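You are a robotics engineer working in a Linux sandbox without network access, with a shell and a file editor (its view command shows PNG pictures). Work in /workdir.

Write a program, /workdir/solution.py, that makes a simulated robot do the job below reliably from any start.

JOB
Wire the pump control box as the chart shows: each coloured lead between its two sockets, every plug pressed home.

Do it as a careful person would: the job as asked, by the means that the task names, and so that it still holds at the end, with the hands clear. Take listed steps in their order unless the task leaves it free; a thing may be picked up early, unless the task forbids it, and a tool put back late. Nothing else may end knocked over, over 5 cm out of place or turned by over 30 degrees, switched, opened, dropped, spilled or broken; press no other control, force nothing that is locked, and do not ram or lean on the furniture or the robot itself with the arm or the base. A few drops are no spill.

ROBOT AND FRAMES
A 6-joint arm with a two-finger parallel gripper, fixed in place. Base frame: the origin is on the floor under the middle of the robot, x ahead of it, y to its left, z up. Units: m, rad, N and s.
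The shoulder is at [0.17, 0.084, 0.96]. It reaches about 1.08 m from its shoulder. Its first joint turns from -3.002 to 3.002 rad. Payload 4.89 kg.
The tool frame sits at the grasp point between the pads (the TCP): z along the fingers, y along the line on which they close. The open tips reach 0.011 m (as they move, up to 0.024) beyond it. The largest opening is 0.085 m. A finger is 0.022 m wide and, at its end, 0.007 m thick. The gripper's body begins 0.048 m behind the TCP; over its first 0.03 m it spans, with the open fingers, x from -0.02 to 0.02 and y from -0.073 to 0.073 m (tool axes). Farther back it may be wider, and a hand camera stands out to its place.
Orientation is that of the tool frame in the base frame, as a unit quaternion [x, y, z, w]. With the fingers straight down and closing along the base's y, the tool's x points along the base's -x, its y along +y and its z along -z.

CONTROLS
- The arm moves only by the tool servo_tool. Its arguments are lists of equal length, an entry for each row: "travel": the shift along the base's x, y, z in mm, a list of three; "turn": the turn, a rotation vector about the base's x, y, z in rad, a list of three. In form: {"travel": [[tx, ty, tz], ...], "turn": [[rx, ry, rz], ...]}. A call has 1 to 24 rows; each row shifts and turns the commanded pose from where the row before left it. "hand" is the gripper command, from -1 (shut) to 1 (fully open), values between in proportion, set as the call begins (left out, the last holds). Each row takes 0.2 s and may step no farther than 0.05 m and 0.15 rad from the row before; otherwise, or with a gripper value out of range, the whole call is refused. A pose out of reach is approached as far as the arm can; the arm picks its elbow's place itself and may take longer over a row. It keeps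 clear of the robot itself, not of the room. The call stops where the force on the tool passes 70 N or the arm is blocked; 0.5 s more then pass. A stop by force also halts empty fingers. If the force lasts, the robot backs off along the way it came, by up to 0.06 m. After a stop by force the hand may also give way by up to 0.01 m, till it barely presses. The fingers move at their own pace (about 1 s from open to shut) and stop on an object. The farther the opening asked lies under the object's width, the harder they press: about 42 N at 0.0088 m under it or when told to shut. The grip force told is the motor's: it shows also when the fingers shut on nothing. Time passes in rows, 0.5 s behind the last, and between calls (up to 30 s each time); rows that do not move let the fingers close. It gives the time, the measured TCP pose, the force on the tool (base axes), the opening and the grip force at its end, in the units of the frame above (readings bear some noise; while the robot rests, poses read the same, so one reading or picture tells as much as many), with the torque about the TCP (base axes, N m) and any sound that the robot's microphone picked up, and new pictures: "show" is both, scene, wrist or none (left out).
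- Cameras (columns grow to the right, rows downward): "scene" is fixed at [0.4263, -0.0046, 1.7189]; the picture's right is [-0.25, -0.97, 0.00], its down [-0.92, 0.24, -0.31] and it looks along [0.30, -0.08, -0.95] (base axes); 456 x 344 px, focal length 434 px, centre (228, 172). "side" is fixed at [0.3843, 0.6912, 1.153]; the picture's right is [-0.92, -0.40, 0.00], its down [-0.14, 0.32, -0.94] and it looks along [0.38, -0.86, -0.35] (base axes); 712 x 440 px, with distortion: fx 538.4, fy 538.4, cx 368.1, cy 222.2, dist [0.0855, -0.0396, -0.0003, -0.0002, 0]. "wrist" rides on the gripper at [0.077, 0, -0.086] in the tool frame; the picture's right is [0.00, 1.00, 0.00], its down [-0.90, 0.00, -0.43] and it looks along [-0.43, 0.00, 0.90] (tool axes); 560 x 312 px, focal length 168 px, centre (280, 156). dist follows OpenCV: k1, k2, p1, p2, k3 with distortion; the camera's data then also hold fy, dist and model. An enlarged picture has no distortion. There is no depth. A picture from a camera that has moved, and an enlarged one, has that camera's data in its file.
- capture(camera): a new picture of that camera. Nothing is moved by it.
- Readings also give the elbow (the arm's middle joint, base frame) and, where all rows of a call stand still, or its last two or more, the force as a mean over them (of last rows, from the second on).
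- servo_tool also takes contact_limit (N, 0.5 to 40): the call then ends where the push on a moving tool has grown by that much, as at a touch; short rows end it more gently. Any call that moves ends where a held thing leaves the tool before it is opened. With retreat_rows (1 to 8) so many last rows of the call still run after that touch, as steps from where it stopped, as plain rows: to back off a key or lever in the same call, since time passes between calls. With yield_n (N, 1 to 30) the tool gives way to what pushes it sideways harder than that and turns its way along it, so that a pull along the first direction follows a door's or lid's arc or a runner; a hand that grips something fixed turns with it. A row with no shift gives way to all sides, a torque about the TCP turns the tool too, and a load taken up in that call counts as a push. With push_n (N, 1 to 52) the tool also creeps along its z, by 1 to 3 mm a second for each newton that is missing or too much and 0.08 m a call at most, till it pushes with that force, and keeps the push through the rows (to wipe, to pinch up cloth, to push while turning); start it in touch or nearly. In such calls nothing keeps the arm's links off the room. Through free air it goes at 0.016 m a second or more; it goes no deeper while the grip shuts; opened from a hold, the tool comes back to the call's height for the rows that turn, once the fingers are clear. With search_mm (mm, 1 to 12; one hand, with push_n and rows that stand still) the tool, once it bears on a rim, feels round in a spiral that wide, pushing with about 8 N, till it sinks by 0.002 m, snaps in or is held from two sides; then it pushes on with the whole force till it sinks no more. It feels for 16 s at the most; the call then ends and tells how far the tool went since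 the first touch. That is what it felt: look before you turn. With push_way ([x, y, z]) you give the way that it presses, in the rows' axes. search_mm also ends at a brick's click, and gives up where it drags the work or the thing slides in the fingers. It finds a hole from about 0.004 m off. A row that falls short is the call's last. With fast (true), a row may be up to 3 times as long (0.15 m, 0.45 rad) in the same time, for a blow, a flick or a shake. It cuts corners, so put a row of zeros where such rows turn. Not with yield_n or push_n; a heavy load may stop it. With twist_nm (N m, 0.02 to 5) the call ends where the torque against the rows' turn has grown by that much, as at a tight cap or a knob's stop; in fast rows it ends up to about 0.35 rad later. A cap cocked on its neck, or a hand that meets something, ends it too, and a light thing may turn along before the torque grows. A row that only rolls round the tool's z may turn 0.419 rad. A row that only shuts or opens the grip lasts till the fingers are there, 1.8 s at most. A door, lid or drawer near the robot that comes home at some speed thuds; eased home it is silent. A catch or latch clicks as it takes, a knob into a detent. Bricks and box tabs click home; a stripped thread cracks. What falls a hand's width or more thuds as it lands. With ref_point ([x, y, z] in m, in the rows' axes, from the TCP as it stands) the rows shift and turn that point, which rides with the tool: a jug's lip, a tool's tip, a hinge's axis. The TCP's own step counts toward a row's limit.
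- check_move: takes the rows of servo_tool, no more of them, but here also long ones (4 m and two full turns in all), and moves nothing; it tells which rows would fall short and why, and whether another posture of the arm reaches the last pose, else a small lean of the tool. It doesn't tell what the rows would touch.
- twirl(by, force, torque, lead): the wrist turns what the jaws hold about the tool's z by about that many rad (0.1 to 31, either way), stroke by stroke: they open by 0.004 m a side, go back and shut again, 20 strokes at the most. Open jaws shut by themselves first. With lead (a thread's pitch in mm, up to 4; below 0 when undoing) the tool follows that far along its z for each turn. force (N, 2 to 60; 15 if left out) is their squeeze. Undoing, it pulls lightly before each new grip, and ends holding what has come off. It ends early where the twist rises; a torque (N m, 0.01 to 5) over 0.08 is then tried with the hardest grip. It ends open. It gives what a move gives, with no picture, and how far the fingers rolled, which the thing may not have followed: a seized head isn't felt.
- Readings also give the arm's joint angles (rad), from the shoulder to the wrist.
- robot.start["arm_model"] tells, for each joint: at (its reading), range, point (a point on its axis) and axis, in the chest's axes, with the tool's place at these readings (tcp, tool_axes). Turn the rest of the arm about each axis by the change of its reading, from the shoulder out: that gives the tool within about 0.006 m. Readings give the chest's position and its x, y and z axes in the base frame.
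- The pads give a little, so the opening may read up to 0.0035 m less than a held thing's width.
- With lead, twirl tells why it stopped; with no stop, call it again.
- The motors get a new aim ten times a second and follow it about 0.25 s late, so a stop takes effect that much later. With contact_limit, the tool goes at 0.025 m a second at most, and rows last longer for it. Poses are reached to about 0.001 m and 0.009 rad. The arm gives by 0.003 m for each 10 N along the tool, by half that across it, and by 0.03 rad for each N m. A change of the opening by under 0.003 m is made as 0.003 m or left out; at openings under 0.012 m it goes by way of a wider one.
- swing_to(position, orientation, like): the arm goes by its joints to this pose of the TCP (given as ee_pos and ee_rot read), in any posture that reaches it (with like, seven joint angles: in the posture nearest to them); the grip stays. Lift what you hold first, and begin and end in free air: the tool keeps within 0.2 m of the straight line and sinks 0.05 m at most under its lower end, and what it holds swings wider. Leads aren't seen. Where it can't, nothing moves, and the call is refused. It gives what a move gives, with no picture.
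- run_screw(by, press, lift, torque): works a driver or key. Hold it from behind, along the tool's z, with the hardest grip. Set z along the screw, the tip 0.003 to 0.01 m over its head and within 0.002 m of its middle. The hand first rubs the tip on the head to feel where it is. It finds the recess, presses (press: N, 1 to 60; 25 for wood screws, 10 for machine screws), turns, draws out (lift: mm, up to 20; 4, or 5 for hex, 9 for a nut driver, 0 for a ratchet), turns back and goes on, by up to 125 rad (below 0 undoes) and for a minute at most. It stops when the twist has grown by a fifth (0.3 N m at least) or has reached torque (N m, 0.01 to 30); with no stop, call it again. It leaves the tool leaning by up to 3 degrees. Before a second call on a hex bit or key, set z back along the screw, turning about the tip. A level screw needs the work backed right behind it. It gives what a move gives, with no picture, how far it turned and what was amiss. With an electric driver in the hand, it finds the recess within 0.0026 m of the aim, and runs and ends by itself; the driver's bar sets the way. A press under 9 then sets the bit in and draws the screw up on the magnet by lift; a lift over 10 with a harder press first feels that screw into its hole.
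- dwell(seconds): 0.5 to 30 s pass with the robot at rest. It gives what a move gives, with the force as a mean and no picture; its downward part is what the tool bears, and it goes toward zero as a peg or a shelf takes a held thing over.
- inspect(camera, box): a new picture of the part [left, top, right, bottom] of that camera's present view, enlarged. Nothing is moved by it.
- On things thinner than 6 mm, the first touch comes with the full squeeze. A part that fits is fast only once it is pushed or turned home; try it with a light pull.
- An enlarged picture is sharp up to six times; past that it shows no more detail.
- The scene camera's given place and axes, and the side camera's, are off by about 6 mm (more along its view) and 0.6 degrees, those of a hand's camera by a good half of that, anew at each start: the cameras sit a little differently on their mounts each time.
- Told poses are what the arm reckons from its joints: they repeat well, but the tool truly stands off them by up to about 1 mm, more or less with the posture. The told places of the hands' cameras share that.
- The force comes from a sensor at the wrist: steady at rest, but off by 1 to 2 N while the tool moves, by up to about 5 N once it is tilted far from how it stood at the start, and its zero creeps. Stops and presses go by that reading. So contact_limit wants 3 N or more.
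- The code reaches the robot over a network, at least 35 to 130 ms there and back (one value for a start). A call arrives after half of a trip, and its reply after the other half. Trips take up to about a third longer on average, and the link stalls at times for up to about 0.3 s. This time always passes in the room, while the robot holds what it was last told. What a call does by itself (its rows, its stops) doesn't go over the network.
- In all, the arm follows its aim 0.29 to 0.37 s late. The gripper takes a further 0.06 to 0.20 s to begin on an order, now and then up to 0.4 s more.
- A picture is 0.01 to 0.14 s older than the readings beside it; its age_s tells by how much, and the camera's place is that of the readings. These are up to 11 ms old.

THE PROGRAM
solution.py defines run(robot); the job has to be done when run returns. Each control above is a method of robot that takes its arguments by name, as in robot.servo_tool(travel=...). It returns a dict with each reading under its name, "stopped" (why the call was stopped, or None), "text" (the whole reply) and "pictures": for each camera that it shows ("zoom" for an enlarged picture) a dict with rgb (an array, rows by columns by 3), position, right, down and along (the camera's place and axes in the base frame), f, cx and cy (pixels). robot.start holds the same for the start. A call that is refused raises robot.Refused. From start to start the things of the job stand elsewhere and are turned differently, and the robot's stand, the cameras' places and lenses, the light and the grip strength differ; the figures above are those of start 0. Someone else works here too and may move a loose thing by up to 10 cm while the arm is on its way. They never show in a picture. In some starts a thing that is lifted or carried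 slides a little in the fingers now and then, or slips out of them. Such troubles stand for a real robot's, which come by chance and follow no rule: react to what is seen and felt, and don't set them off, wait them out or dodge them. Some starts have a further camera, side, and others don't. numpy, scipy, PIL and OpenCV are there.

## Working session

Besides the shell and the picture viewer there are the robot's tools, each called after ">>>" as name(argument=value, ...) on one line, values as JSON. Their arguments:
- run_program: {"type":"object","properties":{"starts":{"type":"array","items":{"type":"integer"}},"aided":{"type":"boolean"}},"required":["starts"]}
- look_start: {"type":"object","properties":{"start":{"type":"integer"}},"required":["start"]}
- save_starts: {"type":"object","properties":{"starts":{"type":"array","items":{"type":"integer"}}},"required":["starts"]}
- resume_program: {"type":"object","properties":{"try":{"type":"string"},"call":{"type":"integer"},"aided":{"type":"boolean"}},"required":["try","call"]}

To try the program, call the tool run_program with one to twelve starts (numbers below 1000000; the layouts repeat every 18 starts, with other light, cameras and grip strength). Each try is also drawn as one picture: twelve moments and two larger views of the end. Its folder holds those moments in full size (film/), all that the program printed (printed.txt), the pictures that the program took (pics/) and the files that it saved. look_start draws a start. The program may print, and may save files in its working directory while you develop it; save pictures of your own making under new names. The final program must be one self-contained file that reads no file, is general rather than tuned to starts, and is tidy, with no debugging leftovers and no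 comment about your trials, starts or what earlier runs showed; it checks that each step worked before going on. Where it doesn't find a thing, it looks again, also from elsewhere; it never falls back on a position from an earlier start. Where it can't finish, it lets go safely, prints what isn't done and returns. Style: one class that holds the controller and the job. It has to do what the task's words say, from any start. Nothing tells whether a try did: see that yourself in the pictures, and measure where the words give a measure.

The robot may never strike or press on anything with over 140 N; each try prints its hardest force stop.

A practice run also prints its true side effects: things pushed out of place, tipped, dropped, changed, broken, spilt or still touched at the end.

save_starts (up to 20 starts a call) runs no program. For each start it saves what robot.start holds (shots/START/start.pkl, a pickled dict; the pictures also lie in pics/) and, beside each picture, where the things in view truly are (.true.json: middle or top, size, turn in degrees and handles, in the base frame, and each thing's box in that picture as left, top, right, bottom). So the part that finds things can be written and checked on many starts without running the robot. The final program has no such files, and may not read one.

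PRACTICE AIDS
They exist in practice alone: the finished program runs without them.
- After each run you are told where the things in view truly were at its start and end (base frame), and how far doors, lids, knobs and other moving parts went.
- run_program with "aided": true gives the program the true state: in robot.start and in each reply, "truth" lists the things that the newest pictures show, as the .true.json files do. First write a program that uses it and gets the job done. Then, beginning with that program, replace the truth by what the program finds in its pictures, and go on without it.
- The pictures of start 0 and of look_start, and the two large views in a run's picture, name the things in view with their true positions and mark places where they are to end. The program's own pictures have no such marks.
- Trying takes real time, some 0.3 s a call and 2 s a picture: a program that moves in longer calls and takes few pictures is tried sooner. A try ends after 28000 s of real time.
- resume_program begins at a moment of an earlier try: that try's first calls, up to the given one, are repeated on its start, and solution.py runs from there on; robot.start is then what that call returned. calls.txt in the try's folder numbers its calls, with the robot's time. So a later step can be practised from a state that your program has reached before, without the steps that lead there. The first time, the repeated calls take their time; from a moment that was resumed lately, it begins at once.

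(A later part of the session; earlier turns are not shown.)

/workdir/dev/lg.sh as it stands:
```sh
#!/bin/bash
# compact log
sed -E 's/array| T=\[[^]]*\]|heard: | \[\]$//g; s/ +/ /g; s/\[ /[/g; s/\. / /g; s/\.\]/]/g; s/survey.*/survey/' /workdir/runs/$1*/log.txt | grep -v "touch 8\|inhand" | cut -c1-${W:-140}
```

>>> run_program(starts=[118,119,120,121,122,123,124,125,126,127,128,129])

```text
start 118: the program ran to its end; ended at 700 s after 435 calls; force stops 0; side effects: none; picture: runs/048_start118/film.png
truly, at the start (base frame, m): brown lead middle [0.811, 0.315, 0.743]; brown plug middle [0.791, 0.255, 0.746], turned -38.0 degrees; brown plug middle [0.758, 0.281, 0.746], turned -38.0 degrees; red lead middle [0.667, 0.397, 0.743]; red plug middle [0.708, 0.349, 0.746], turned 21.0 degrees; red plug middle [0.669, 0.333, 0.746], turned 21.0 degrees; blue lead middle [0.616, 0.41, 0.743]; blue plug middle [0.624, 0.345, 0.746], turned -11.0 degrees; blue plug middle [0.583, 0.353, 0.746], turned -11.0 degrees; green lead middle [0.43, 0.271, 0.742]; green plug middle [0.505, 0.212, 0.746], turned 39.0 degrees; green plug middle [0.473, 0.186, 0.746], turned 39.0 degrees; black lead middle [0.803, -0.201, 0.743]; black plug middle [0.81, -0.138, 0.746], turned 13.0 degrees; black plug middle [0.769, -0.147, 0.746], turned 13.0 degrees; orange lead middle [0.655, -0.196, 0.743]
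truly, at the end (base frame, m): brown lead middle [0.726, 0.168, 0.854]; brown plug middle [0.723, 0.142, 0.794], turned -158.0 degrees; brown plug middle [0.721, 0.196, 0.794], turned -157.0 degrees; red lead middle [0.728, 0.08, 0.854]; red plug middle [0.723, 0.056, 0.794], turned -157.0 degrees; red plug middle [0.723, 0.104, 0.794], turned -158.0 degrees; blue lead middle [0.659, 0.159, 0.855]; blue plug middle [0.643, 0.126, 0.794], turned -176.0 degrees; blue plug middle [0.665, 0.196, 0.794], turned 173.0 degrees; green lead middle [0.624, 0.077, 0.835]; green plug middle [0.602, -0.036, 0.794], turned -72.0 degrees; green plug middle [0.609, 0.196, 0.794], turned 113.0 degrees; black lead middle [0.73, -0.009, 0.854]; black plug middle [0.723, 0.018, 0.794], turned 26.0 degrees; black plug middle [0.728, -0.036, 0.794], turned 37.0 degrees; orange lead middle [0.672, 0.005, 0.856]
looks 15 surveys 1 presses 14 laid 1 take-fails 0 no-partner 0 freed 0 again 0 pops 0 servo 1 travel 0
#434 CHECK True  All leads are wired as the chart shows.

start 119: the program ran to its end; ended at 724 s after 428 calls; force stops 0; side effects: none; picture: runs/048_start119/film.png
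truly, at the start (base frame, m): brown lead middle [0.801, 0.403, 0.743]; brown plug middle [0.801, 0.34, 0.746], turned -19.0 degrees; brown plug middle [0.762, 0.353, 0.746], turned -19.0 degrees; red lead middle [0.7, 0.335, 0.743]; red plug middle [0.715, 0.274, 0.746], turned -6.0 degrees; red plug middle [0.673, 0.278, 0.746], turned -6.0 degrees; blue lead middle [0.6, 0.359, 0.743]; blue plug middle [0.62, 0.296, 0.746], turned -1.0 degrees; blue plug middle [0.578, 0.297, 0.746], turned -1.0 degrees; green lead middle [0.508, 0.286, 0.742]; green plug middle [0.51, 0.19, 0.746], turned -11.0 degrees; green plug middle [0.469, 0.199, 0.746], turned -11.0 degrees; black lead middle [0.802, -0.132, 0.743]; black plug middle [0.788, -0.07, 0.746], turned 32.0 degrees; black plug middle [0.752, -0.093, 0.746], turned 33.0 degrees; orange lead middle [0.639, -0.188, 0.743]
truly, at the end (base frame, m): brown lead middle [0.729, 0.168, 0.854]; brown plug middle [0.724, 0.142, 0.794], turned -161.0 degrees; brown plug middle [0.722, 0.196, 0.794], turned -172.0 degrees; red lead middle [0.728, 0.08, 0.854]; red plug middle [0.723, 0.056, 0.794], turned -158.0 degrees; red plug middle [0.723, 0.104, 0.794], turned -159.0 degrees; blue lead middle [0.66, 0.158, 0.855]; blue plug middle [0.643, 0.126, 0.794], turned 175.0 degrees; blue plug middle [0.665, 0.196, 0.794], turned 158.0 degrees; green lead middle [0.622, 0.08, 0.832]; green plug middle [0.602, -0.036, 0.794], turned -5.0 degrees; green plug middle [0.609, 0.196, 0.794], turned 112.0 degrees; black lead middle [0.73, -0.009, 0.854]; black plug middle [0.723, 0.018, 0.794], turned 25.0 degrees; black plug middle [0.728, -0.036, 0.794], turned 37.0 degrees; orange lead middle [0.677, 0.008, 0.854]
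looks 15 surveys 1 presses 14 laid 1 take-fails 0 no-partner 0 freed 0 again 0 pops 0 servo 1 travel 0
#427 CHECK True  All leads are wired as the chart shows.

start 120: the program ran to its end; ended at 743 s after 438 calls; force stops 0; side effects: none; picture: runs/048_start120/film.png
truly, at the start (base frame, m): brown lead middle [0.812, 0.338, 0.743]; brown plug middle [0.814, 0.274, 0.746], turned -18.0 degrees; brown plug middle [0.774, 0.287, 0.746], turned -18.0 degrees; red lead middle [0.701, 0.347, 0.743]; red plug middle [0.713, 0.284, 0.746], turned -9.0 degrees; red plug middle [0.672, 0.29, 0.746], turned -8.0 degrees; blue lead middle [0.537, 0.205, 0.743]; blue plug middle [0.526, 0.14, 0.746], turned -28.0 degrees; blue plug middle [0.49, 0.159, 0.746], turned -27.0 degrees; green lead middle [0.473, 0.393, 0.742]; green plug middle [0.545, 0.33, 0.746], turned 36.0 degrees; green plug middle [0.511, 0.305, 0.746], turned 36.0 degrees; black lead middle [0.776, -0.277, 0.743]; black plug middle [0.772, -0.214, 0.746], turned 23.0 degrees; black plug middle [0.733, -0.23, 0.746], turned 23.0 degrees; orange lead middle [0.684, -0.229, 0.743]
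truly, at the end (base frame, m): brown lead middle [0.727, 0.118, 0.854]; brown plug middle [0.723, 0.092, 0.794], turned -171.0 degrees; brown plug middle [0.721, 0.146, 0.794], turned -172.0 degrees; red lead middle [0.729, 0.03, 0.854]; red plug middle [0.723, 0.006, 0.794], turned -157.0 degrees; red plug middle [0.724, 0.054, 0.794], turned -157.0 degrees; blue lead middle [0.659, 0.109, 0.855]; blue plug middle [0.643, 0.076, 0.794], turned -176.0 degrees; blue plug middle [0.665, 0.146, 0.794], turned 172.0 degrees; green lead middle [0.625, 0.029, 0.83]; green plug middle [0.602, -0.086, 0.794], turned -78.0 degrees; green plug middle [0.609, 0.146, 0.794], turned 113.0 degrees; black lead middle [0.731, -0.058, 0.854]; black plug middle [0.724, -0.032, 0.794], turned 22.0 degrees; black plug middle [0.728, -0.086, 0.794], turned 27.0 degrees; orange lead middle [0.676, -0.044, 0.855]
looks 15 surveys 1 presses 14 laid 1 take-fails 0 no-partner 0 freed 0 again 0 pops 0 servo 1 travel 0
#437 CHECK True  All leads are wired as the chart shows.

start 121: the program ran to its end; ended at 837 s after 492 calls; force stops 0; side effects: none; picture: runs/048_start121/film.png
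truly, at the start (base frame, m): brown lead middle [0.916, 0.28, 0.743]; brown plug middle [0.949, 0.225, 0.746], turned 12.0 degrees; brown plug middle [0.908, 0.216, 0.746], turned 12.0 degrees; red lead middle [0.776, 0.289, 0.743]; red plug middle [0.824, 0.248, 0.746], turned 30.0 degrees; red plug middle [0.789, 0.226, 0.746], turned 30.0 degrees; blue lead middle [0.723, 0.295, 0.745]; blue plug middle [0.726, 0.226, 0.747], turned -19.0 degrees; blue plug middle [0.687, 0.243, 0.746], turned -12.0 degrees; green lead middle [0.724, 0.25, 0.742]; green plug middle [0.743, 0.158, 0.746], turned 1.0 degrees; green plug middle [0.702, 0.156, 0.746], turned -2.0 degrees; black lead middle [0.924, -0.25, 0.743]; black plug middle [0.912, -0.187, 0.746], turned 30.0 degrees; black plug middle [0.876, -0.208, 0.746], turned 30.0 degrees; orange lead middle [0.754, -0.338, 0.743]
truly, at the end (base frame, m): brown lead middle [0.826, 0.068, 0.854]; brown plug middle [0.823, 0.042, 0.794], turned -167.0 degrees; brown plug middle [0.821, 0.096, 0.794], turned -172.0 degrees; red lead middle [0.827, -0.02, 0.854]; red plug middle [0.823, -0.044, 0.794], turned -157.0 degrees; red plug middle [0.823, 0.004, 0.794], turned -161.0 degrees; blue lead middle [0.765, 0.05, 0.849]; blue plug middle [0.743, 0.026, 0.794], turned -155.0 degrees; blue plug middle [0.765, 0.096, 0.794], turned 113.0 degrees; green lead middle [0.723, -0.023, 0.846]; green plug middle [0.709, 0.096, 0.794], turned 113.0 degrees; green plug middle [0.702, -0.136, 0.794], turned 161.0 degrees; black lead middle [0.83, -0.108, 0.853]; black plug middle [0.823, -0.082, 0.794], turned 71.0 degrees; black plug middle [0.828, -0.136, 0.794], turned 52.0 degrees; orange lead middle [0.776, -0.092, 0.854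]
looks 17 surveys 1 presses 16 laid 3 take-fails 0 no-partner 1 freed 0 again 0 pops 0 servo 3 travel 0
#491 CHECK True  All leads are wired as the chart shows.

start 122: the program ran to its end; ended at 868 s after 498 calls; force stops 0; side effects: none; picture: runs/048_start122/film.png
truly, at the start (base frame, m): brown lead middle [1.004, 0.281, 0.743]; brown plug middle [1.019, 0.219, 0.746], turned -6.0 degrees; brown plug middle [0.977, 0.223, 0.746], turned -6.0 degrees; red lead middle [0.808, 0.318, 0.743]; red plug middle [0.817, 0.255, 0.746], turned -12.0 degrees; red plug middle [0.775, 0.264, 0.746], turned -12.0 degrees; blue lead middle [0.602, 0.195, 0.743]; blue plug middle [0.605, 0.13, 0.746], turned -16.0 degrees; blue plug middle [0.564, 0.141, 0.746], turned -16.0 degrees; green lead middle [0.729, 0.299, 0.742]; green plug middle [0.728, 0.204, 0.746], turned -14.0 degrees; green plug middle [0.687, 0.213, 0.746], turned -14.0 degrees; black lead middle [0.893, -0.216, 0.743]; black plug middle [0.878, -0.154, 0.746], turned 33.0 degrees; black plug middle [0.843, -0.177, 0.746], turned 33.0 degrees; orange lead middle [0.746, -0.215, 0.743]
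truly, at the end (base frame, m): brown lead middle [0.828, 0.118, 0.854]; brown plug middle [0.823, 0.092, 0.794], turned -165.0 degrees; brown plug middle [0.821, 0.146, 0.794], turned -172.0 degrees; red lead middle [0.829, 0.029, 0.854]; red plug middle [0.823, 0.006, 0.794], turned -162.0 degrees; red plug middle [0.824, 0.054, 0.794], turned -172.0 degrees; blue lead middle [0.759, 0.109, 0.855]; blue plug middle [0.743, 0.076, 0.794], turned -180.0 degrees; blue plug middle [0.765, 0.146, 0.794], turned 172.0 degrees; green lead middle [0.721, 0.03, 0.827]; green plug middle [0.702, -0.086, 0.794], turned 6.0 degrees; green plug middle [0.709, 0.146, 0.794], turned 113.0 degrees; black lead middle [0.83, -0.059, 0.854]; black plug middle [0.823, -0.032, 0.794], turned 27.0 degrees; black plug middle [0.828, -0.086, 0.794], turned 37.0 degrees; orange lead middle [0.775, -0.044, 0.855]
looks 17 surveys 1 presses 17 laid 3 take-fails 0 no-partner 0 freed 0 again 0 pops 0 servo 3 travel 0
#497 CHECK True  All leads are wired as the chart shows.

start 123: the program ran to its end; ended at 657 s after 413 calls; force stops 0; side effects: none; picture: runs/048_start123/film.png
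truly, at the start (base frame, m): brown lead middle [0.834, 0.211, 0.743]; brown plug middle [0.835, 0.147, 0.746], turned -18.0 degrees; brown plug middle [0.795, 0.16, 0.746], turned -18.0 degrees; red lead middle [0.674, 0.207, 0.743]; red plug middle [0.712, 0.156, 0.746], turned 17.0 degrees; red plug middle [0.671, 0.144, 0.746], turned 17.0 degrees; blue lead middle [0.493, 0.101, 0.743]; blue plug middle [0.526, 0.044, 0.746], turned 12.0 degrees; blue plug middle [0.485, 0.035, 0.746], turned 12.0 degrees; green lead middle [0.446, 0.235, 0.742]; green plug middle [0.506, 0.158, 0.746], turned 26.0 degrees; green plug middle [0.465, 0.144, 0.746], turned 28.0 degrees; black lead middle [0.763, -0.352, 0.743]; black plug middle [0.77, -0.289, 0.746], turned 13.0 degrees; black plug middle [0.729, -0.298, 0.746], turned 12.0 degrees; orange lead middle [0.644, -0.357, 0.743]
truly, at the end (base frame, m): brown lead middle [0.727, 0.018, 0.854]; brown plug middle [0.723, -0.008, 0.794], turned -161.0 degrees; brown plug middle [0.721, 0.046, 0.794], turned -172.0 degrees; red lead middle [0.727, -0.07, 0.854]; red plug middle [0.723, -0.094, 0.794], turned -157.0 degrees; red plug middle [0.723, -0.046, 0.794], turned -161.0 degrees; blue lead middle [0.659, 0.009, 0.855]; blue plug middle [0.643, -0.024, 0.794], turned -175.0 degrees; blue plug middle [0.665, 0.046, 0.794], turned 173.0 degrees; green lead middle [0.625, -0.072, 0.846]; green plug middle [0.609, 0.046, 0.794], turned 113.0 degrees; green plug middle [0.602, -0.186, 0.794], turned 149.0 degrees; black lead middle [0.73, -0.158, 0.854]; black plug middle [0.723, -0.132, 0.794], turned 27.0 degrees; black plug middle [0.728, -0.186, 0.794], turned 37.0 degrees; orange lead middle [0.675, -0.143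, 0.855]
looks 14 surveys 1 presses 14 laid 0 take-fails 0 no-partner 0 freed 0 again 0 pops 0 servo 0 travel 0
#412 CHECK True  All leads are wired as the chart shows.

start 124: the program ran to its end; ended at 672 s after 424 calls; force stops 0; side effects: none; picture: runs/048_start124/film.png
truly, at the start (base frame, m): brown lead middle [0.798, 0.287, 0.743]; brown plug middle [0.833, 0.233, 0.746], turned 14.0 degrees; brown plug middle [0.793, 0.223, 0.746], turned 14.0 degrees; red lead middle [0.692, 0.351, 0.743]; red plug middle [0.723, 0.295, 0.746], turned 10.0 degrees; red plug middle [0.682, 0.288, 0.746], turned 10.0 degrees; blue lead middle [0.503, 0.2, 0.743]; blue plug middle [0.519, 0.136, 0.746], turned -4.0 degrees; blue plug middle [0.477, 0.14, 0.746], turned -4.0 degrees; green lead middle [0.591, 0.311, 0.742]; green plug middle [0.602, 0.217, 0.746], turned -6.0 degrees; green plug middle [0.56, 0.221, 0.746], turned -6.0 degrees; black lead middle [0.76, -0.234, 0.743]; black plug middle [0.795, -0.18, 0.746], turned -14.0 degrees; black plug middle [0.754, -0.17, 0.746], turned -14.0 degrees; orange lead middle [0.639, -0.261, 0.743]
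truly, at the end (base frame, m): brown lead middle [0.728, 0.119, 0.854]; brown plug middle [0.724, 0.092, 0.794], turned -157.0 degrees; brown plug middle [0.721, 0.146, 0.794], turned -161.0 degrees; red lead middle [0.728, 0.029, 0.854]; red plug middle [0.723, 0.006, 0.794], turned -156.0 degrees; red plug middle [0.723, 0.054, 0.794], turned -155.0 degrees; blue lead middle [0.659, 0.109, 0.855]; blue plug middle [0.643, 0.076, 0.794], turned -173.0 degrees; blue plug middle [0.665, 0.146, 0.794], turned 174.0 degrees; green lead middle [0.622, 0.027, 0.848]; green plug middle [0.609, 0.146, 0.794], turned 113.0 degrees; green plug middle [0.602, -0.086, 0.794], turned 139.0 degrees; black lead middle [0.733, -0.058, 0.853]; black plug middle [0.723, -0.032, 0.794], turned 26.0 degrees; black plug middle [0.729, -0.086, 0.794], turned 38.0 degrees; orange lead middle [0.674, -0.043, 0.855]
looks 14 surveys 1 presses 14 laid 0 take-fails 0 no-partner 0 freed 0 again 0 pops 0 servo 0 travel 0
#423 CHECK True  All leads are wired as the chart shows.

start 125: the program ran to its end; ended at 712 s after 439 calls; force stops 0; side effects: none; picture: runs/048_start125/film.png
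truly, at the start (base frame, m): brown lead middle [0.41, 0.817, 0.743]; brown plug middle [0.47, 0.794, 0.746], turned 50.0 degrees; brown plug middle [0.442, 0.761, 0.746], turned 50.0 degrees; red lead middle [0.347, 0.781, 0.743]; red plug middle [0.398, 0.743, 0.746], turned 34.0 degrees; red plug middle [0.363, 0.719, 0.746], turned 34.0 degrees; blue lead middle [0.348, 0.683, 0.743]; blue plug middle [0.409, 0.66, 0.746], turned 51.0 degrees; blue plug middle [0.383, 0.627, 0.746], turned 51.0 degrees; green lead middle [0.271, 0.678, 0.742]; green plug middle [0.315, 0.594, 0.746], turned 15.0 degrees; green plug middle [0.274, 0.583, 0.746], turned 15.0 degrees; black lead middle [0.835, 0.351, 0.743]; black plug middle [0.799, 0.404, 0.746], turned 53.0 degrees; black plug middle [0.774, 0.37, 0.746], turned 53.0 degrees; orange lead middle [0.62, 0.265, 0.743]
truly, at the end (base frame, m): brown lead middle [0.536, 0.634, 0.854]; brown plug middle [0.552, 0.612, 0.794], turned -93.0 degrees; brown plug middle [0.513, 0.649, 0.794], turned -112.0 degrees; red lead middle [0.6, 0.571, 0.854]; red plug middle [0.613, 0.551, 0.794], turned -114.0 degrees; red plug middle [0.579, 0.585, 0.794], turned -127.0 degrees; blue lead middle [0.496, 0.579, 0.855]; blue plug middle [0.507, 0.544, 0.794], turned -132.0 degrees; blue plug middle [0.473, 0.609, 0.794], turned -142.0 degrees; green lead middle [0.525, 0.496, 0.832]; green plug middle [0.593, 0.4, 0.794], turned 19.0 degrees; green plug middle [0.433, 0.569, 0.794], turned 158.0 degrees; black lead middle [0.665, 0.511, 0.854]; black plug middle [0.64, 0.524, 0.794], turned 70.0 degrees; black plug middle [0.682, 0.489, 0.794], turned 82.0 degrees; orange lead middle [0.615, 0.481, 0.855]
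looks 15 surveys 1 presses 14 laid 1 take-fails 0 no-partner 0 freed 0 again 0 pops 0 servo 1 travel 0
#438 CHECK True  All leads are wired as the chart shows.

start 126: the program ran to its end; ended at 868 s after 494 calls; force stops 0; side effects: none; picture: runs/048_start126/film.png
truly, at the start (base frame, m): brown lead middle [0.816, 0.166, 0.743]; brown plug middle [0.842, 0.107, 0.746], turned 4.0 degrees; brown plug middle [0.8, 0.104, 0.746], turned 4.0 degrees; red lead middle [0.722, 0.175, 0.743]; red plug middle [0.755, 0.122, 0.746], turned 16.0 degrees; red plug middle [0.715, 0.111, 0.746], turned 16.0 degrees; blue lead middle [0.69, 0.262, 0.743]; blue plug middle [0.695, 0.196, 0.746], turned -14.0 degrees; blue plug middle [0.654, 0.206, 0.746], turned -14.0 degrees; green lead middle [0.593, 0.189, 0.742]; green plug middle [0.58, 0.094, 0.746], turned -20.0 degrees; green plug middle [0.541, 0.109, 0.746], turned -20.0 degrees; black lead middle [0.827, -0.346, 0.743]; black plug middle [0.865, -0.294, 0.746], turned -17.0 degrees; black plug middle [0.825, -0.282, 0.746], turned -17.0 degrees; orange lead middle [0.71, -0.372, 0.743]
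truly, at the end (base frame, m): brown lead middle [0.777, 0.017, 0.854]; brown plug middle [0.773, -0.008, 0.794], turned -160.0 degrees; brown plug middle [0.771, 0.045, 0.794], turned -172.0 degrees; red lead middle [0.777, -0.074, 0.853]; red plug middle [0.773, -0.094, 0.794], turned -157.0 degrees; red plug middle [0.773, -0.046, 0.794], turned -160.0 degrees; blue lead middle [0.705, 0.011, 0.855]; blue plug middle [0.715, 0.046, 0.794], turned 8.0 degrees; blue plug middle [0.694, -0.024, 0.794], turned 24.0 degrees; green lead middle [0.671, -0.075, 0.837]; green plug middle [0.652, -0.186, 0.794], turned -86.0 degrees; green plug middle [0.659, 0.046, 0.794], turned 113.0 degrees; black lead middle [0.78, -0.159, 0.854]; black plug middle [0.773, -0.132, 0.794], turned 25.0 degrees; black plug middle [0.778, -0.186, 0.794], turned 37.0 degrees; orange lead middle [0.721, -0.144, 0.856]
looks 19 surveys 1 presses 14 laid 5 take-fails 0 no-partner 1 freed 0 again 0 pops 0 servo 5 travel 1
#493 CHECK True  All leads are wired as the chart shows.

start 127: the program ran to its end; ended at 768 s after 440 calls; force stops 0; side effects: none; picture: runs/048_start127/film.png
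truly, at the start (base frame, m): brown lead middle [0.83, 0.42, 0.743]; brown plug middle [0.834, 0.356, 0.746], turned -15.0 degrees; brown plug middle [0.794, 0.367, 0.746], turned -15.0 degrees; red lead middle [0.794, 0.313, 0.743]; red plug middle [0.812, 0.252, 0.746], turned -3.0 degrees; red plug middle [0.77, 0.254, 0.746], turned -3.0 degrees; blue lead middle [0.655, 0.42, 0.743]; blue plug middle [0.69, 0.364, 0.746], turned 13.0 degrees; blue plug middle [0.649, 0.354, 0.746], turned 14.0 degrees; green lead middle [0.558, 0.349, 0.742]; green plug middle [0.619, 0.276, 0.746], turned 27.0 degrees; green plug middle [0.581, 0.257, 0.746], turned 27.0 degrees; black lead middle [0.842, -0.21, 0.743]; black plug middle [0.865, -0.151, 0.746], turned -1.0 degrees; black plug middle [0.823, -0.15, 0.746], turned -2.0 degrees; orange lead middle [0.707, -0.207, 0.743]
truly, at the end (base frame, m): brown lead middle [0.778, 0.168, 0.854]; brown plug middle [0.773, 0.142, 0.794], turned -158.0 degrees; brown plug middle [0.772, 0.195, 0.794], turned -172.0 degrees; red lead middle [0.778, 0.079, 0.854]; red plug middle [0.774, 0.055, 0.794], turned -157.0 degrees; red plug middle [0.773, 0.104, 0.794], turned -157.0 degrees; blue lead middle [0.712, 0.158, 0.855]; blue plug middle [0.693, 0.126, 0.794], turned -169.0 degrees; blue plug middle [0.716, 0.195, 0.794], turned 172.0 degrees; green lead middle [0.674, 0.078, 0.832]; green plug middle [0.652, -0.036, 0.794], turned -66.0 degrees; green plug middle [0.659, 0.196, 0.794], turned 113.0 degrees; black lead middle [0.781, -0.009, 0.854]; black plug middle [0.773, 0.018, 0.794], turned 26.0 degrees; black plug middle [0.778, -0.036, 0.794], turned 37.0 degrees; orange lead middle [0.722, 0.007, 0.855]
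looks 15 surveys 1 presses 14 laid 1 take-fails 0 no-partner 0 freed 0 again 0 pops 0 servo 1 travel 0
#439 CHECK True  All leads are wired as the chart shows.

start 128: the program ran to its end; ended at 769 s after 466 calls; force stops 0; side effects: none; picture: runs/048_start128/film.png
truly, at the start (base frame, m): brown lead middle [0.939, 0.424, 0.743]; brown plug middle [0.956, 0.362, 0.746], turned -4.0 degrees; brown plug middle [0.914, 0.365, 0.746], turned -3.0 degrees; red lead middle [0.829, 0.444, 0.743]; red plug middle [0.822, 0.38, 0.746], turned -25.0 degrees; red plug middle [0.785, 0.398, 0.746], turned -24.0 degrees; blue lead middle [0.75, 0.367, 0.743]; blue plug middle [0.756, 0.301, 0.746], turned -13.0 degrees; blue plug middle [0.715, 0.311, 0.746], turned -13.0 degrees; green lead middle [0.559, 0.447, 0.742]; green plug middle [0.606, 0.364, 0.746], turned 16.0 degrees; green plug middle [0.565, 0.352, 0.746], turned 16.0 degrees; black lead middle [0.854, -0.203, 0.743]; black plug middle [0.838, -0.142, 0.746], turned 34.0 degrees; black plug middle [0.803, -0.165, 0.746], turned 33.0 degrees; orange lead middle [0.766, -0.152, 0.743]
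truly, at the end (base frame, m): brown lead middle [0.828, 0.219, 0.854]; brown plug middle [0.823, 0.192, 0.794], turned -160.0 degrees; brown plug middle [0.821, 0.246, 0.794], turned -172.0 degrees; red lead middle [0.829, 0.13, 0.854]; red plug middle [0.823, 0.106, 0.794], turned -157.0 degrees; red plug middle [0.824, 0.154, 0.794], turned -158.0 degrees; blue lead middle [0.76, 0.209, 0.855]; blue plug middle [0.743, 0.176, 0.794], turned 167.0 degrees; blue plug middle [0.765, 0.246, 0.794], turned 157.0 degrees; green lead middle [0.724, 0.127, 0.834]; green plug middle [0.702, 0.014, 0.794], turned -79.0 degrees; green plug middle [0.709, 0.246, 0.794], turned 113.0 degrees; black lead middle [0.829, 0.041, 0.854]; black plug middle [0.823, 0.068, 0.794], turned 22.0 degrees; black plug middle [0.828, 0.014, 0.794], turned 23.0 degrees; orange lead middle [0.773, 0.056, 0.856]
looks 17 surveys 1 presses 14 laid 3 take-fails 0 no-partner 0 freed 0 again 0 pops 0 servo 3 travel 0
#465 CHECK True  All leads are wired as the chart shows.

start 129: the program ran to its end; ended at 815 s after 477 calls; force stops 0; side effects: none; picture: runs/048_start129/film.png
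truly, at the start (base frame, m): brown lead middle [0.802, 0.291, 0.743]; brown plug middle [0.815, 0.229, 0.746], turned -8.0 degrees; brown plug middle [0.773, 0.234, 0.746], turned -8.0 degrees; red lead middle [0.769, 0.226, 0.743]; red plug middle [0.763, 0.163, 0.746], turned -25.0 degrees; red plug middle [0.725, 0.181, 0.746], turned -25.0 degrees; blue lead middle [0.631, 0.26, 0.743]; blue plug middle [0.653, 0.198, 0.746], turned 1.0 degrees; blue plug middle [0.611, 0.197, 0.746], turned 1.0 degrees; green lead middle [0.497, 0.25, 0.742]; green plug middle [0.517, 0.157, 0.746], turned -1.0 degrees; green plug middle [0.475, 0.157, 0.746], turned -1.0 degrees; black lead middle [0.859, -0.291, 0.743]; black plug middle [0.848, -0.228, 0.746], turned 29.0 degrees; black plug middle [0.811, -0.248, 0.746], turned 29.0 degrees; orange lead middle [0.719, -0.298, 0.743]
truly, at the end (base frame, m): brown lead middle [0.726, 0.068, 0.854]; brown plug middle [0.723, 0.042, 0.794], turned -157.0 degrees; brown plug middle [0.721, 0.096, 0.794], turned -157.0 degrees; red lead middle [0.729, -0.02, 0.853]; red plug middle [0.723, -0.044, 0.794], turned -157.0 degrees; red plug middle [0.723, 0.004, 0.794], turned -153.0 degrees; blue lead middle [0.659, 0.061, 0.855]; blue plug middle [0.643, 0.026, 0.794], turned -159.0 degrees; blue plug middle [0.665, 0.096, 0.794], turned -173.0 degrees; green lead middle [0.622, -0.021, 0.832]; green plug middle [0.602, -0.136, 0.794], turned -42.0 degrees; green plug middle [0.609, 0.096, 0.794], turned 113.0 degrees; black lead middle [0.729, -0.109, 0.853]; black plug middle [0.723, -0.082, 0.794], turned 22.0 degrees; black plug middle [0.728, -0.136, 0.794], turned -13.0 degrees; orange lead middle [0.672, -0.094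, 0.856]
looks 16 surveys 1 presses 17 laid 2 take-fails 0 no-partner 0 freed 0 again 0 pops 0 servo 2 travel 0
#476 CHECK True  All leads are wired as the chart shows.
```

View /workdir/runs/048_start126/film.png

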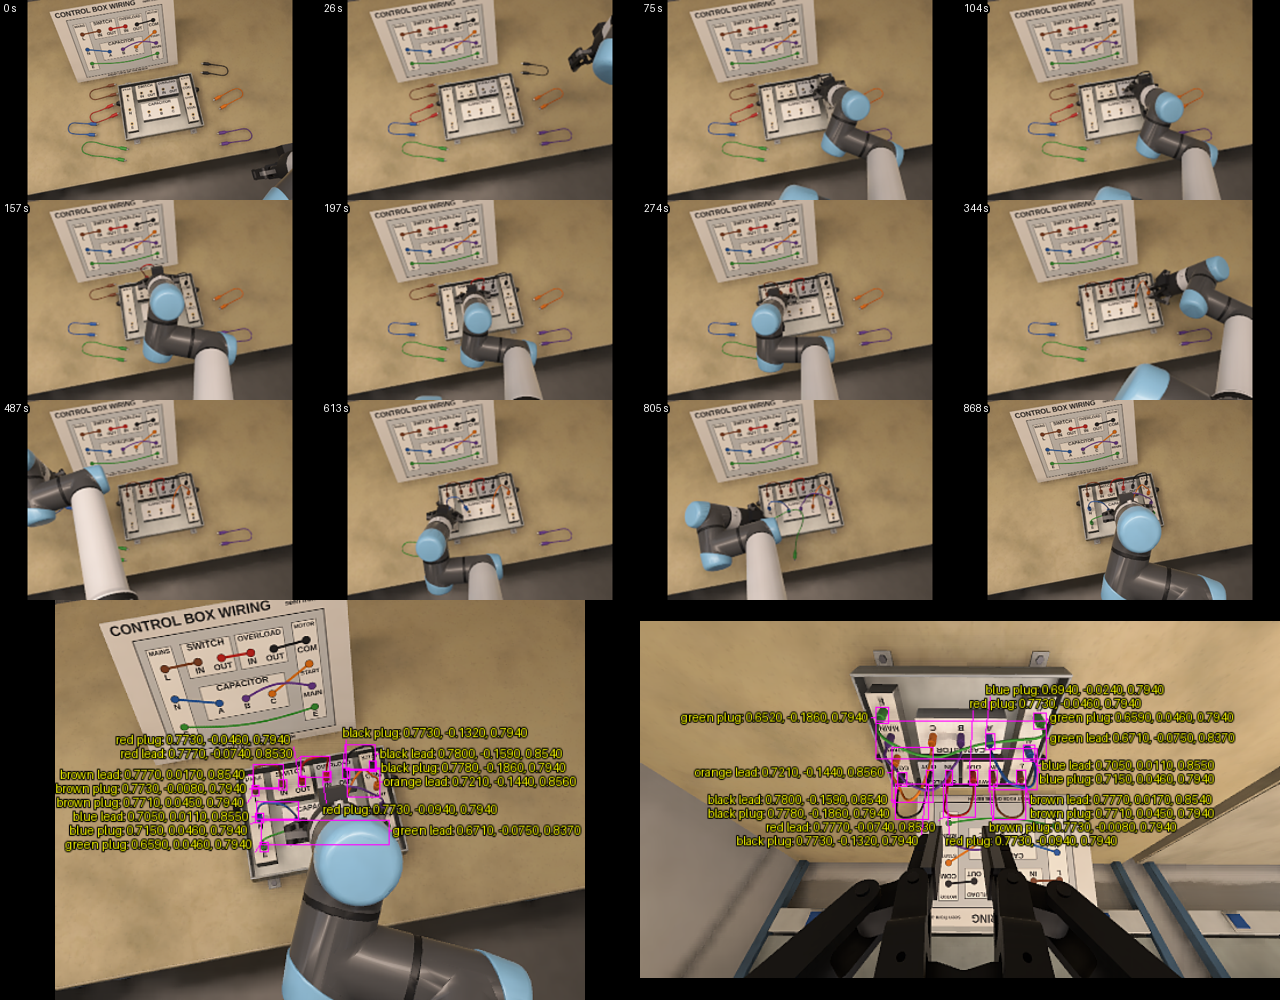

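```bash
cd /workdir; W=130 dev/lg.sh 048_start126 | grep -v "^ seat\|press 22.*snap\|^==\|^DONE\| rise True" | head -90; cat /tmp/m.py
```

```text
#21 survey
#25 look black [117 -217 -36] (70, 50) ['1.06 (108 -201 -36|-0.30 -0.95 0.00)', '1.06 (148 -214 -36|-0.30 -0.95 0.00)']
#31 take True [108 -201 -36] 35 -18 5.4 0.0119
#36 partner (([12., 30., -29]), ([-0.14, 0.17, 0.98]))
#52 look black [54 -60 22] (22, 13) ['1.00 (56 -60 9|-0.02 -0.18 0.98)']
#57 take True [56 -60 9] 35 4 5.5 0.0125
#76 look red [7 186 -36] (70, 50) ['1.06 (-2 170 -36|-0.28 0.96 0.00)', '1.06 (38 181 -36|-0.28 0.96 0.00)']
#81 take True [38 181 -36] 35 16 5.5 0.0119
#86 partner (([7., 24., -24]), ([-0.19, 0.19, 0.96]))
#102 look red [57 27 22] (22, 13) ['1.00 (38 27 9|0.26 -0.12 0.96)']
#107 take True [38 27 9] 35 6 5.5 0.0125
#127 look brown [92 176 -36] (70, 50) ['1.06 (80 163 -36|-0.08 1.00 0.00)', '1.05 (122 166 -36|-0.08 1.00 0.00)']
#132 take True [80 163 -36] 35 5 6.0 0.0119
#142 partner None
#157 look brown [48 60 22] (22, 13) ['1.00 (44 62 9|0.09 0.13 0.99)']
#162 take True [44 62 9] 35 -5 5.1 0.0125
#182 look orange [-24 -238 -36] (70, 50) ['1.05 (-14 -223 -36|0.31 -0.95 0.00)', '1.05 (-54 -236 -36|0.32 -0.95 0.00)']
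#187 take True [-54 -236 -36] 35 18 6.0 0.0119
#192 partner (([33., 29., -51]), ([-0.06, 0.07, 1 ]))
#207 look orange [-24 -48 22] (22, 13) ['1.00 (-28 -57 9|0.25 -0.08 0.96)']
#212 take True [-28 -57 9] 35 4 5.7 0.0125
#231 look blue [-40 270 -36] (70, 50) ['1.06 (-29 255 -36|0.23 0.97 0.00)', '1.06 (-70 265 -36|0.24 0.97 0.00)']
 beside 57 [59, 18]
#236 take True [-29 255 -36] 35 -14 5.3 0.0119
#238 servo err 207.0 t=403.0 at=[-50.7 221.9 155.7] F=[0.2, -0.6, -0.1] open=0.0 stop=stopped in row 6: the held thing left the to
#238 travel failed [-167.5 81 201.1] 0.5133168433702051
#240 put down t=406.8 at=[-44.2 288.3 197.3] F=[-0.1, -1.9, -0.9] open=0.0248 stop=None
#240 laid (-29 255 -36|0.23 0.97 0.00) 1.0
#244 look blue [-40 270 -36] (70, 50) ['0.91 (-36 260 -36|0.76 0.65 0.00)', '0.83 (-41 288 -36|0.99 -0.10 0.00)']
#249 take True [-36 260 -36] 120 130 1.7 0.0129
#253 servo err 31.2 t=440.8 at=[60.6 279.9 -35.4] F=[-0.1, -0.2, 2.4] open=0.0129 stop=TOUCH
#255 put down t=444.5 at=[60.8 242.3 11.7] F=[-0.5, 2.1, 0.8] open=0.0251 stop=None
#255 laid (60 280 -36|-0.00 1.00 0.00) 1.0
#259 look blue [60 292 -36] (70, 50) ['0.90 (62 281 -36|0.01 1.00 0.00)', '0.85 (36 296 -36|0.76 0.65 0.00)']
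#264 take True [62 281 -36] 120 179 2.3 0.0129
#268 servo err 30.6 t=479.9 at=[81.1 339.7 -35.4] F=[0.4, 0.8, 1.7] open=0.0125 stop=TOUCH
#270 put down t=483.5 at=[100.2 306.1 11.6] F=[-0.7, 1.0, 2.0] open=0.0251 stop=None
#270 laid (80 340 -36|-0.50 0.87 0.00) 1.0
#274 look blue [74 350 -36] (70, 50) ['0.91 (82 341 -36|-0.48 0.87 0.00)', '0.89 (52 341 -36|0.35 0.94 0.00)']
#279 take True [82 341 -36] 120 -151 2.0 0.0125
#280 servo err 0.4 t=517.3 at=[81.9 340.7 44.9] F=[0.7, 0.5, 1.1] open=0.0 stop=stopped in row 3: the held thing left the tool; th
#282 put down t=520.9 at=[99.8 310.9 90.9] F=[0.7, 0.4, 1.1] open=0.0248 stop=None
#282 laid (82 341 -36|-0.48 0.87 0.00) 1.0
#286 look blue [70 352 -36] (70, 50) ['0.87 (85 336 -36|-0.52 0.85 0.00)', '0.86 (56 335 -36|0.29 0.96 0.00)']
#291 take True [56 335 -36] 120 -17 1.9 0.0119
#295 servo err 30.6 t=558.0 at=[60.6 400.1 -35.8] F=[0.7, 0.9, 2.1] open=0.0119 stop=TOUCH
#297 put down t=561.5 at=[79.7 366.5 10.5] F=[-0.9, 1.7, 1.2] open=0.0248 stop=None
#297 laid (60 400 -36|-0.50 0.87 0.00) -1.0
#301 look blue [54 410 -36] (70, 50) ['1.06 (62 406 -36|-1.00 0.10 0.00)']
#307 take True [62 406 -36] 35 85 6.0 0.0119
#313 partner (([2., -30., -33]), ([0.02, -0.17, 0.99]))
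#328 look blue [-21 48 22] (22, 13) ['1.00 (-21 52 9|0.31 0.21 0.93)']
#333 take True [-21 52 9] 35 -9 5.9 0.0125
#352 look purple [-178 -216 -36] (70, 50) ['1.06 (-150 -204 -36|-0.01 -1.00 0.00)', '1.06 (-192 -204 -36|-0.02 -1.00 0.00)']
#357 take True [-150 -204 -36] 35 -1 5.5 0.0119
#362 partner (([10., -42., -72]), ([-0.08, -0.14, 0.99]))
#378 look purple [-177 -69 -20] (70, 50) ['0.95 (-146 -82 -19|0.90 0.10 0.42)']
#383 take True [-146 -82 -19] 45 6 5.6 0.0119
#402 look green [-167 174 -36] (70, 50) ['1.06 (-184 168 -36|0.34 0.94 0.00)', '1.05 (-144 153 -36|0.34 0.94 0.00)']
#407 take True [-184 168 -36] 35 -20 5.4 0.0119
#413 partner (([46., 19., -214]), ([-0.12, 0.05, 0.99]))
#429 look green [-195 66 -20] (70, 50) ['1.00 (-198 54 -36|0.89 -0.24 0.40)']
#434 take True [-198 54 -36] 35 28 5.7 0.0129
#493 CHECK True bla:0.0/0.0 bla:0.0 red:0.0/0.0/0.0 red:0.0/0.0/0.0 bro:0.0/0.0/0.0 bro:0.0/0.0/0.0 ora:0.0/4.5/0.0 ora:0.0/0.0/0.
All leads are wired as the chart shows.
import cv2,glob,numpy as np,os,sys
rows=[]
for run in sys.argv[2:]:
    n=int(sys.argv[1])
    fs=sorted(glob.glob(f'/workdir/runs/{run}/pics/*zoom.png'),key=lambda f:int(os.path.basename(f).split('_')[0]))
    ims=[]
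    for f in fs[-n:]:
        im=cv2.imread(f)[::-1,::-1]; h,w=im.shape[:2]
        im=cv2.resize(im[h//2-80:h//2+60,w//2-60:w//2+60],None,fx=2,fy=2,interpolation=cv2.INTER_CUBIC).copy(); cv2.putText(im,os.path.basename(f)[:4],(3,16),0,0.6,(0,255,255),2); ims.append(im)
    rows.append(np.hstack(ims))
cv2.imwrite('/workdir/dev/m1.png',np.vstack(rows))
```

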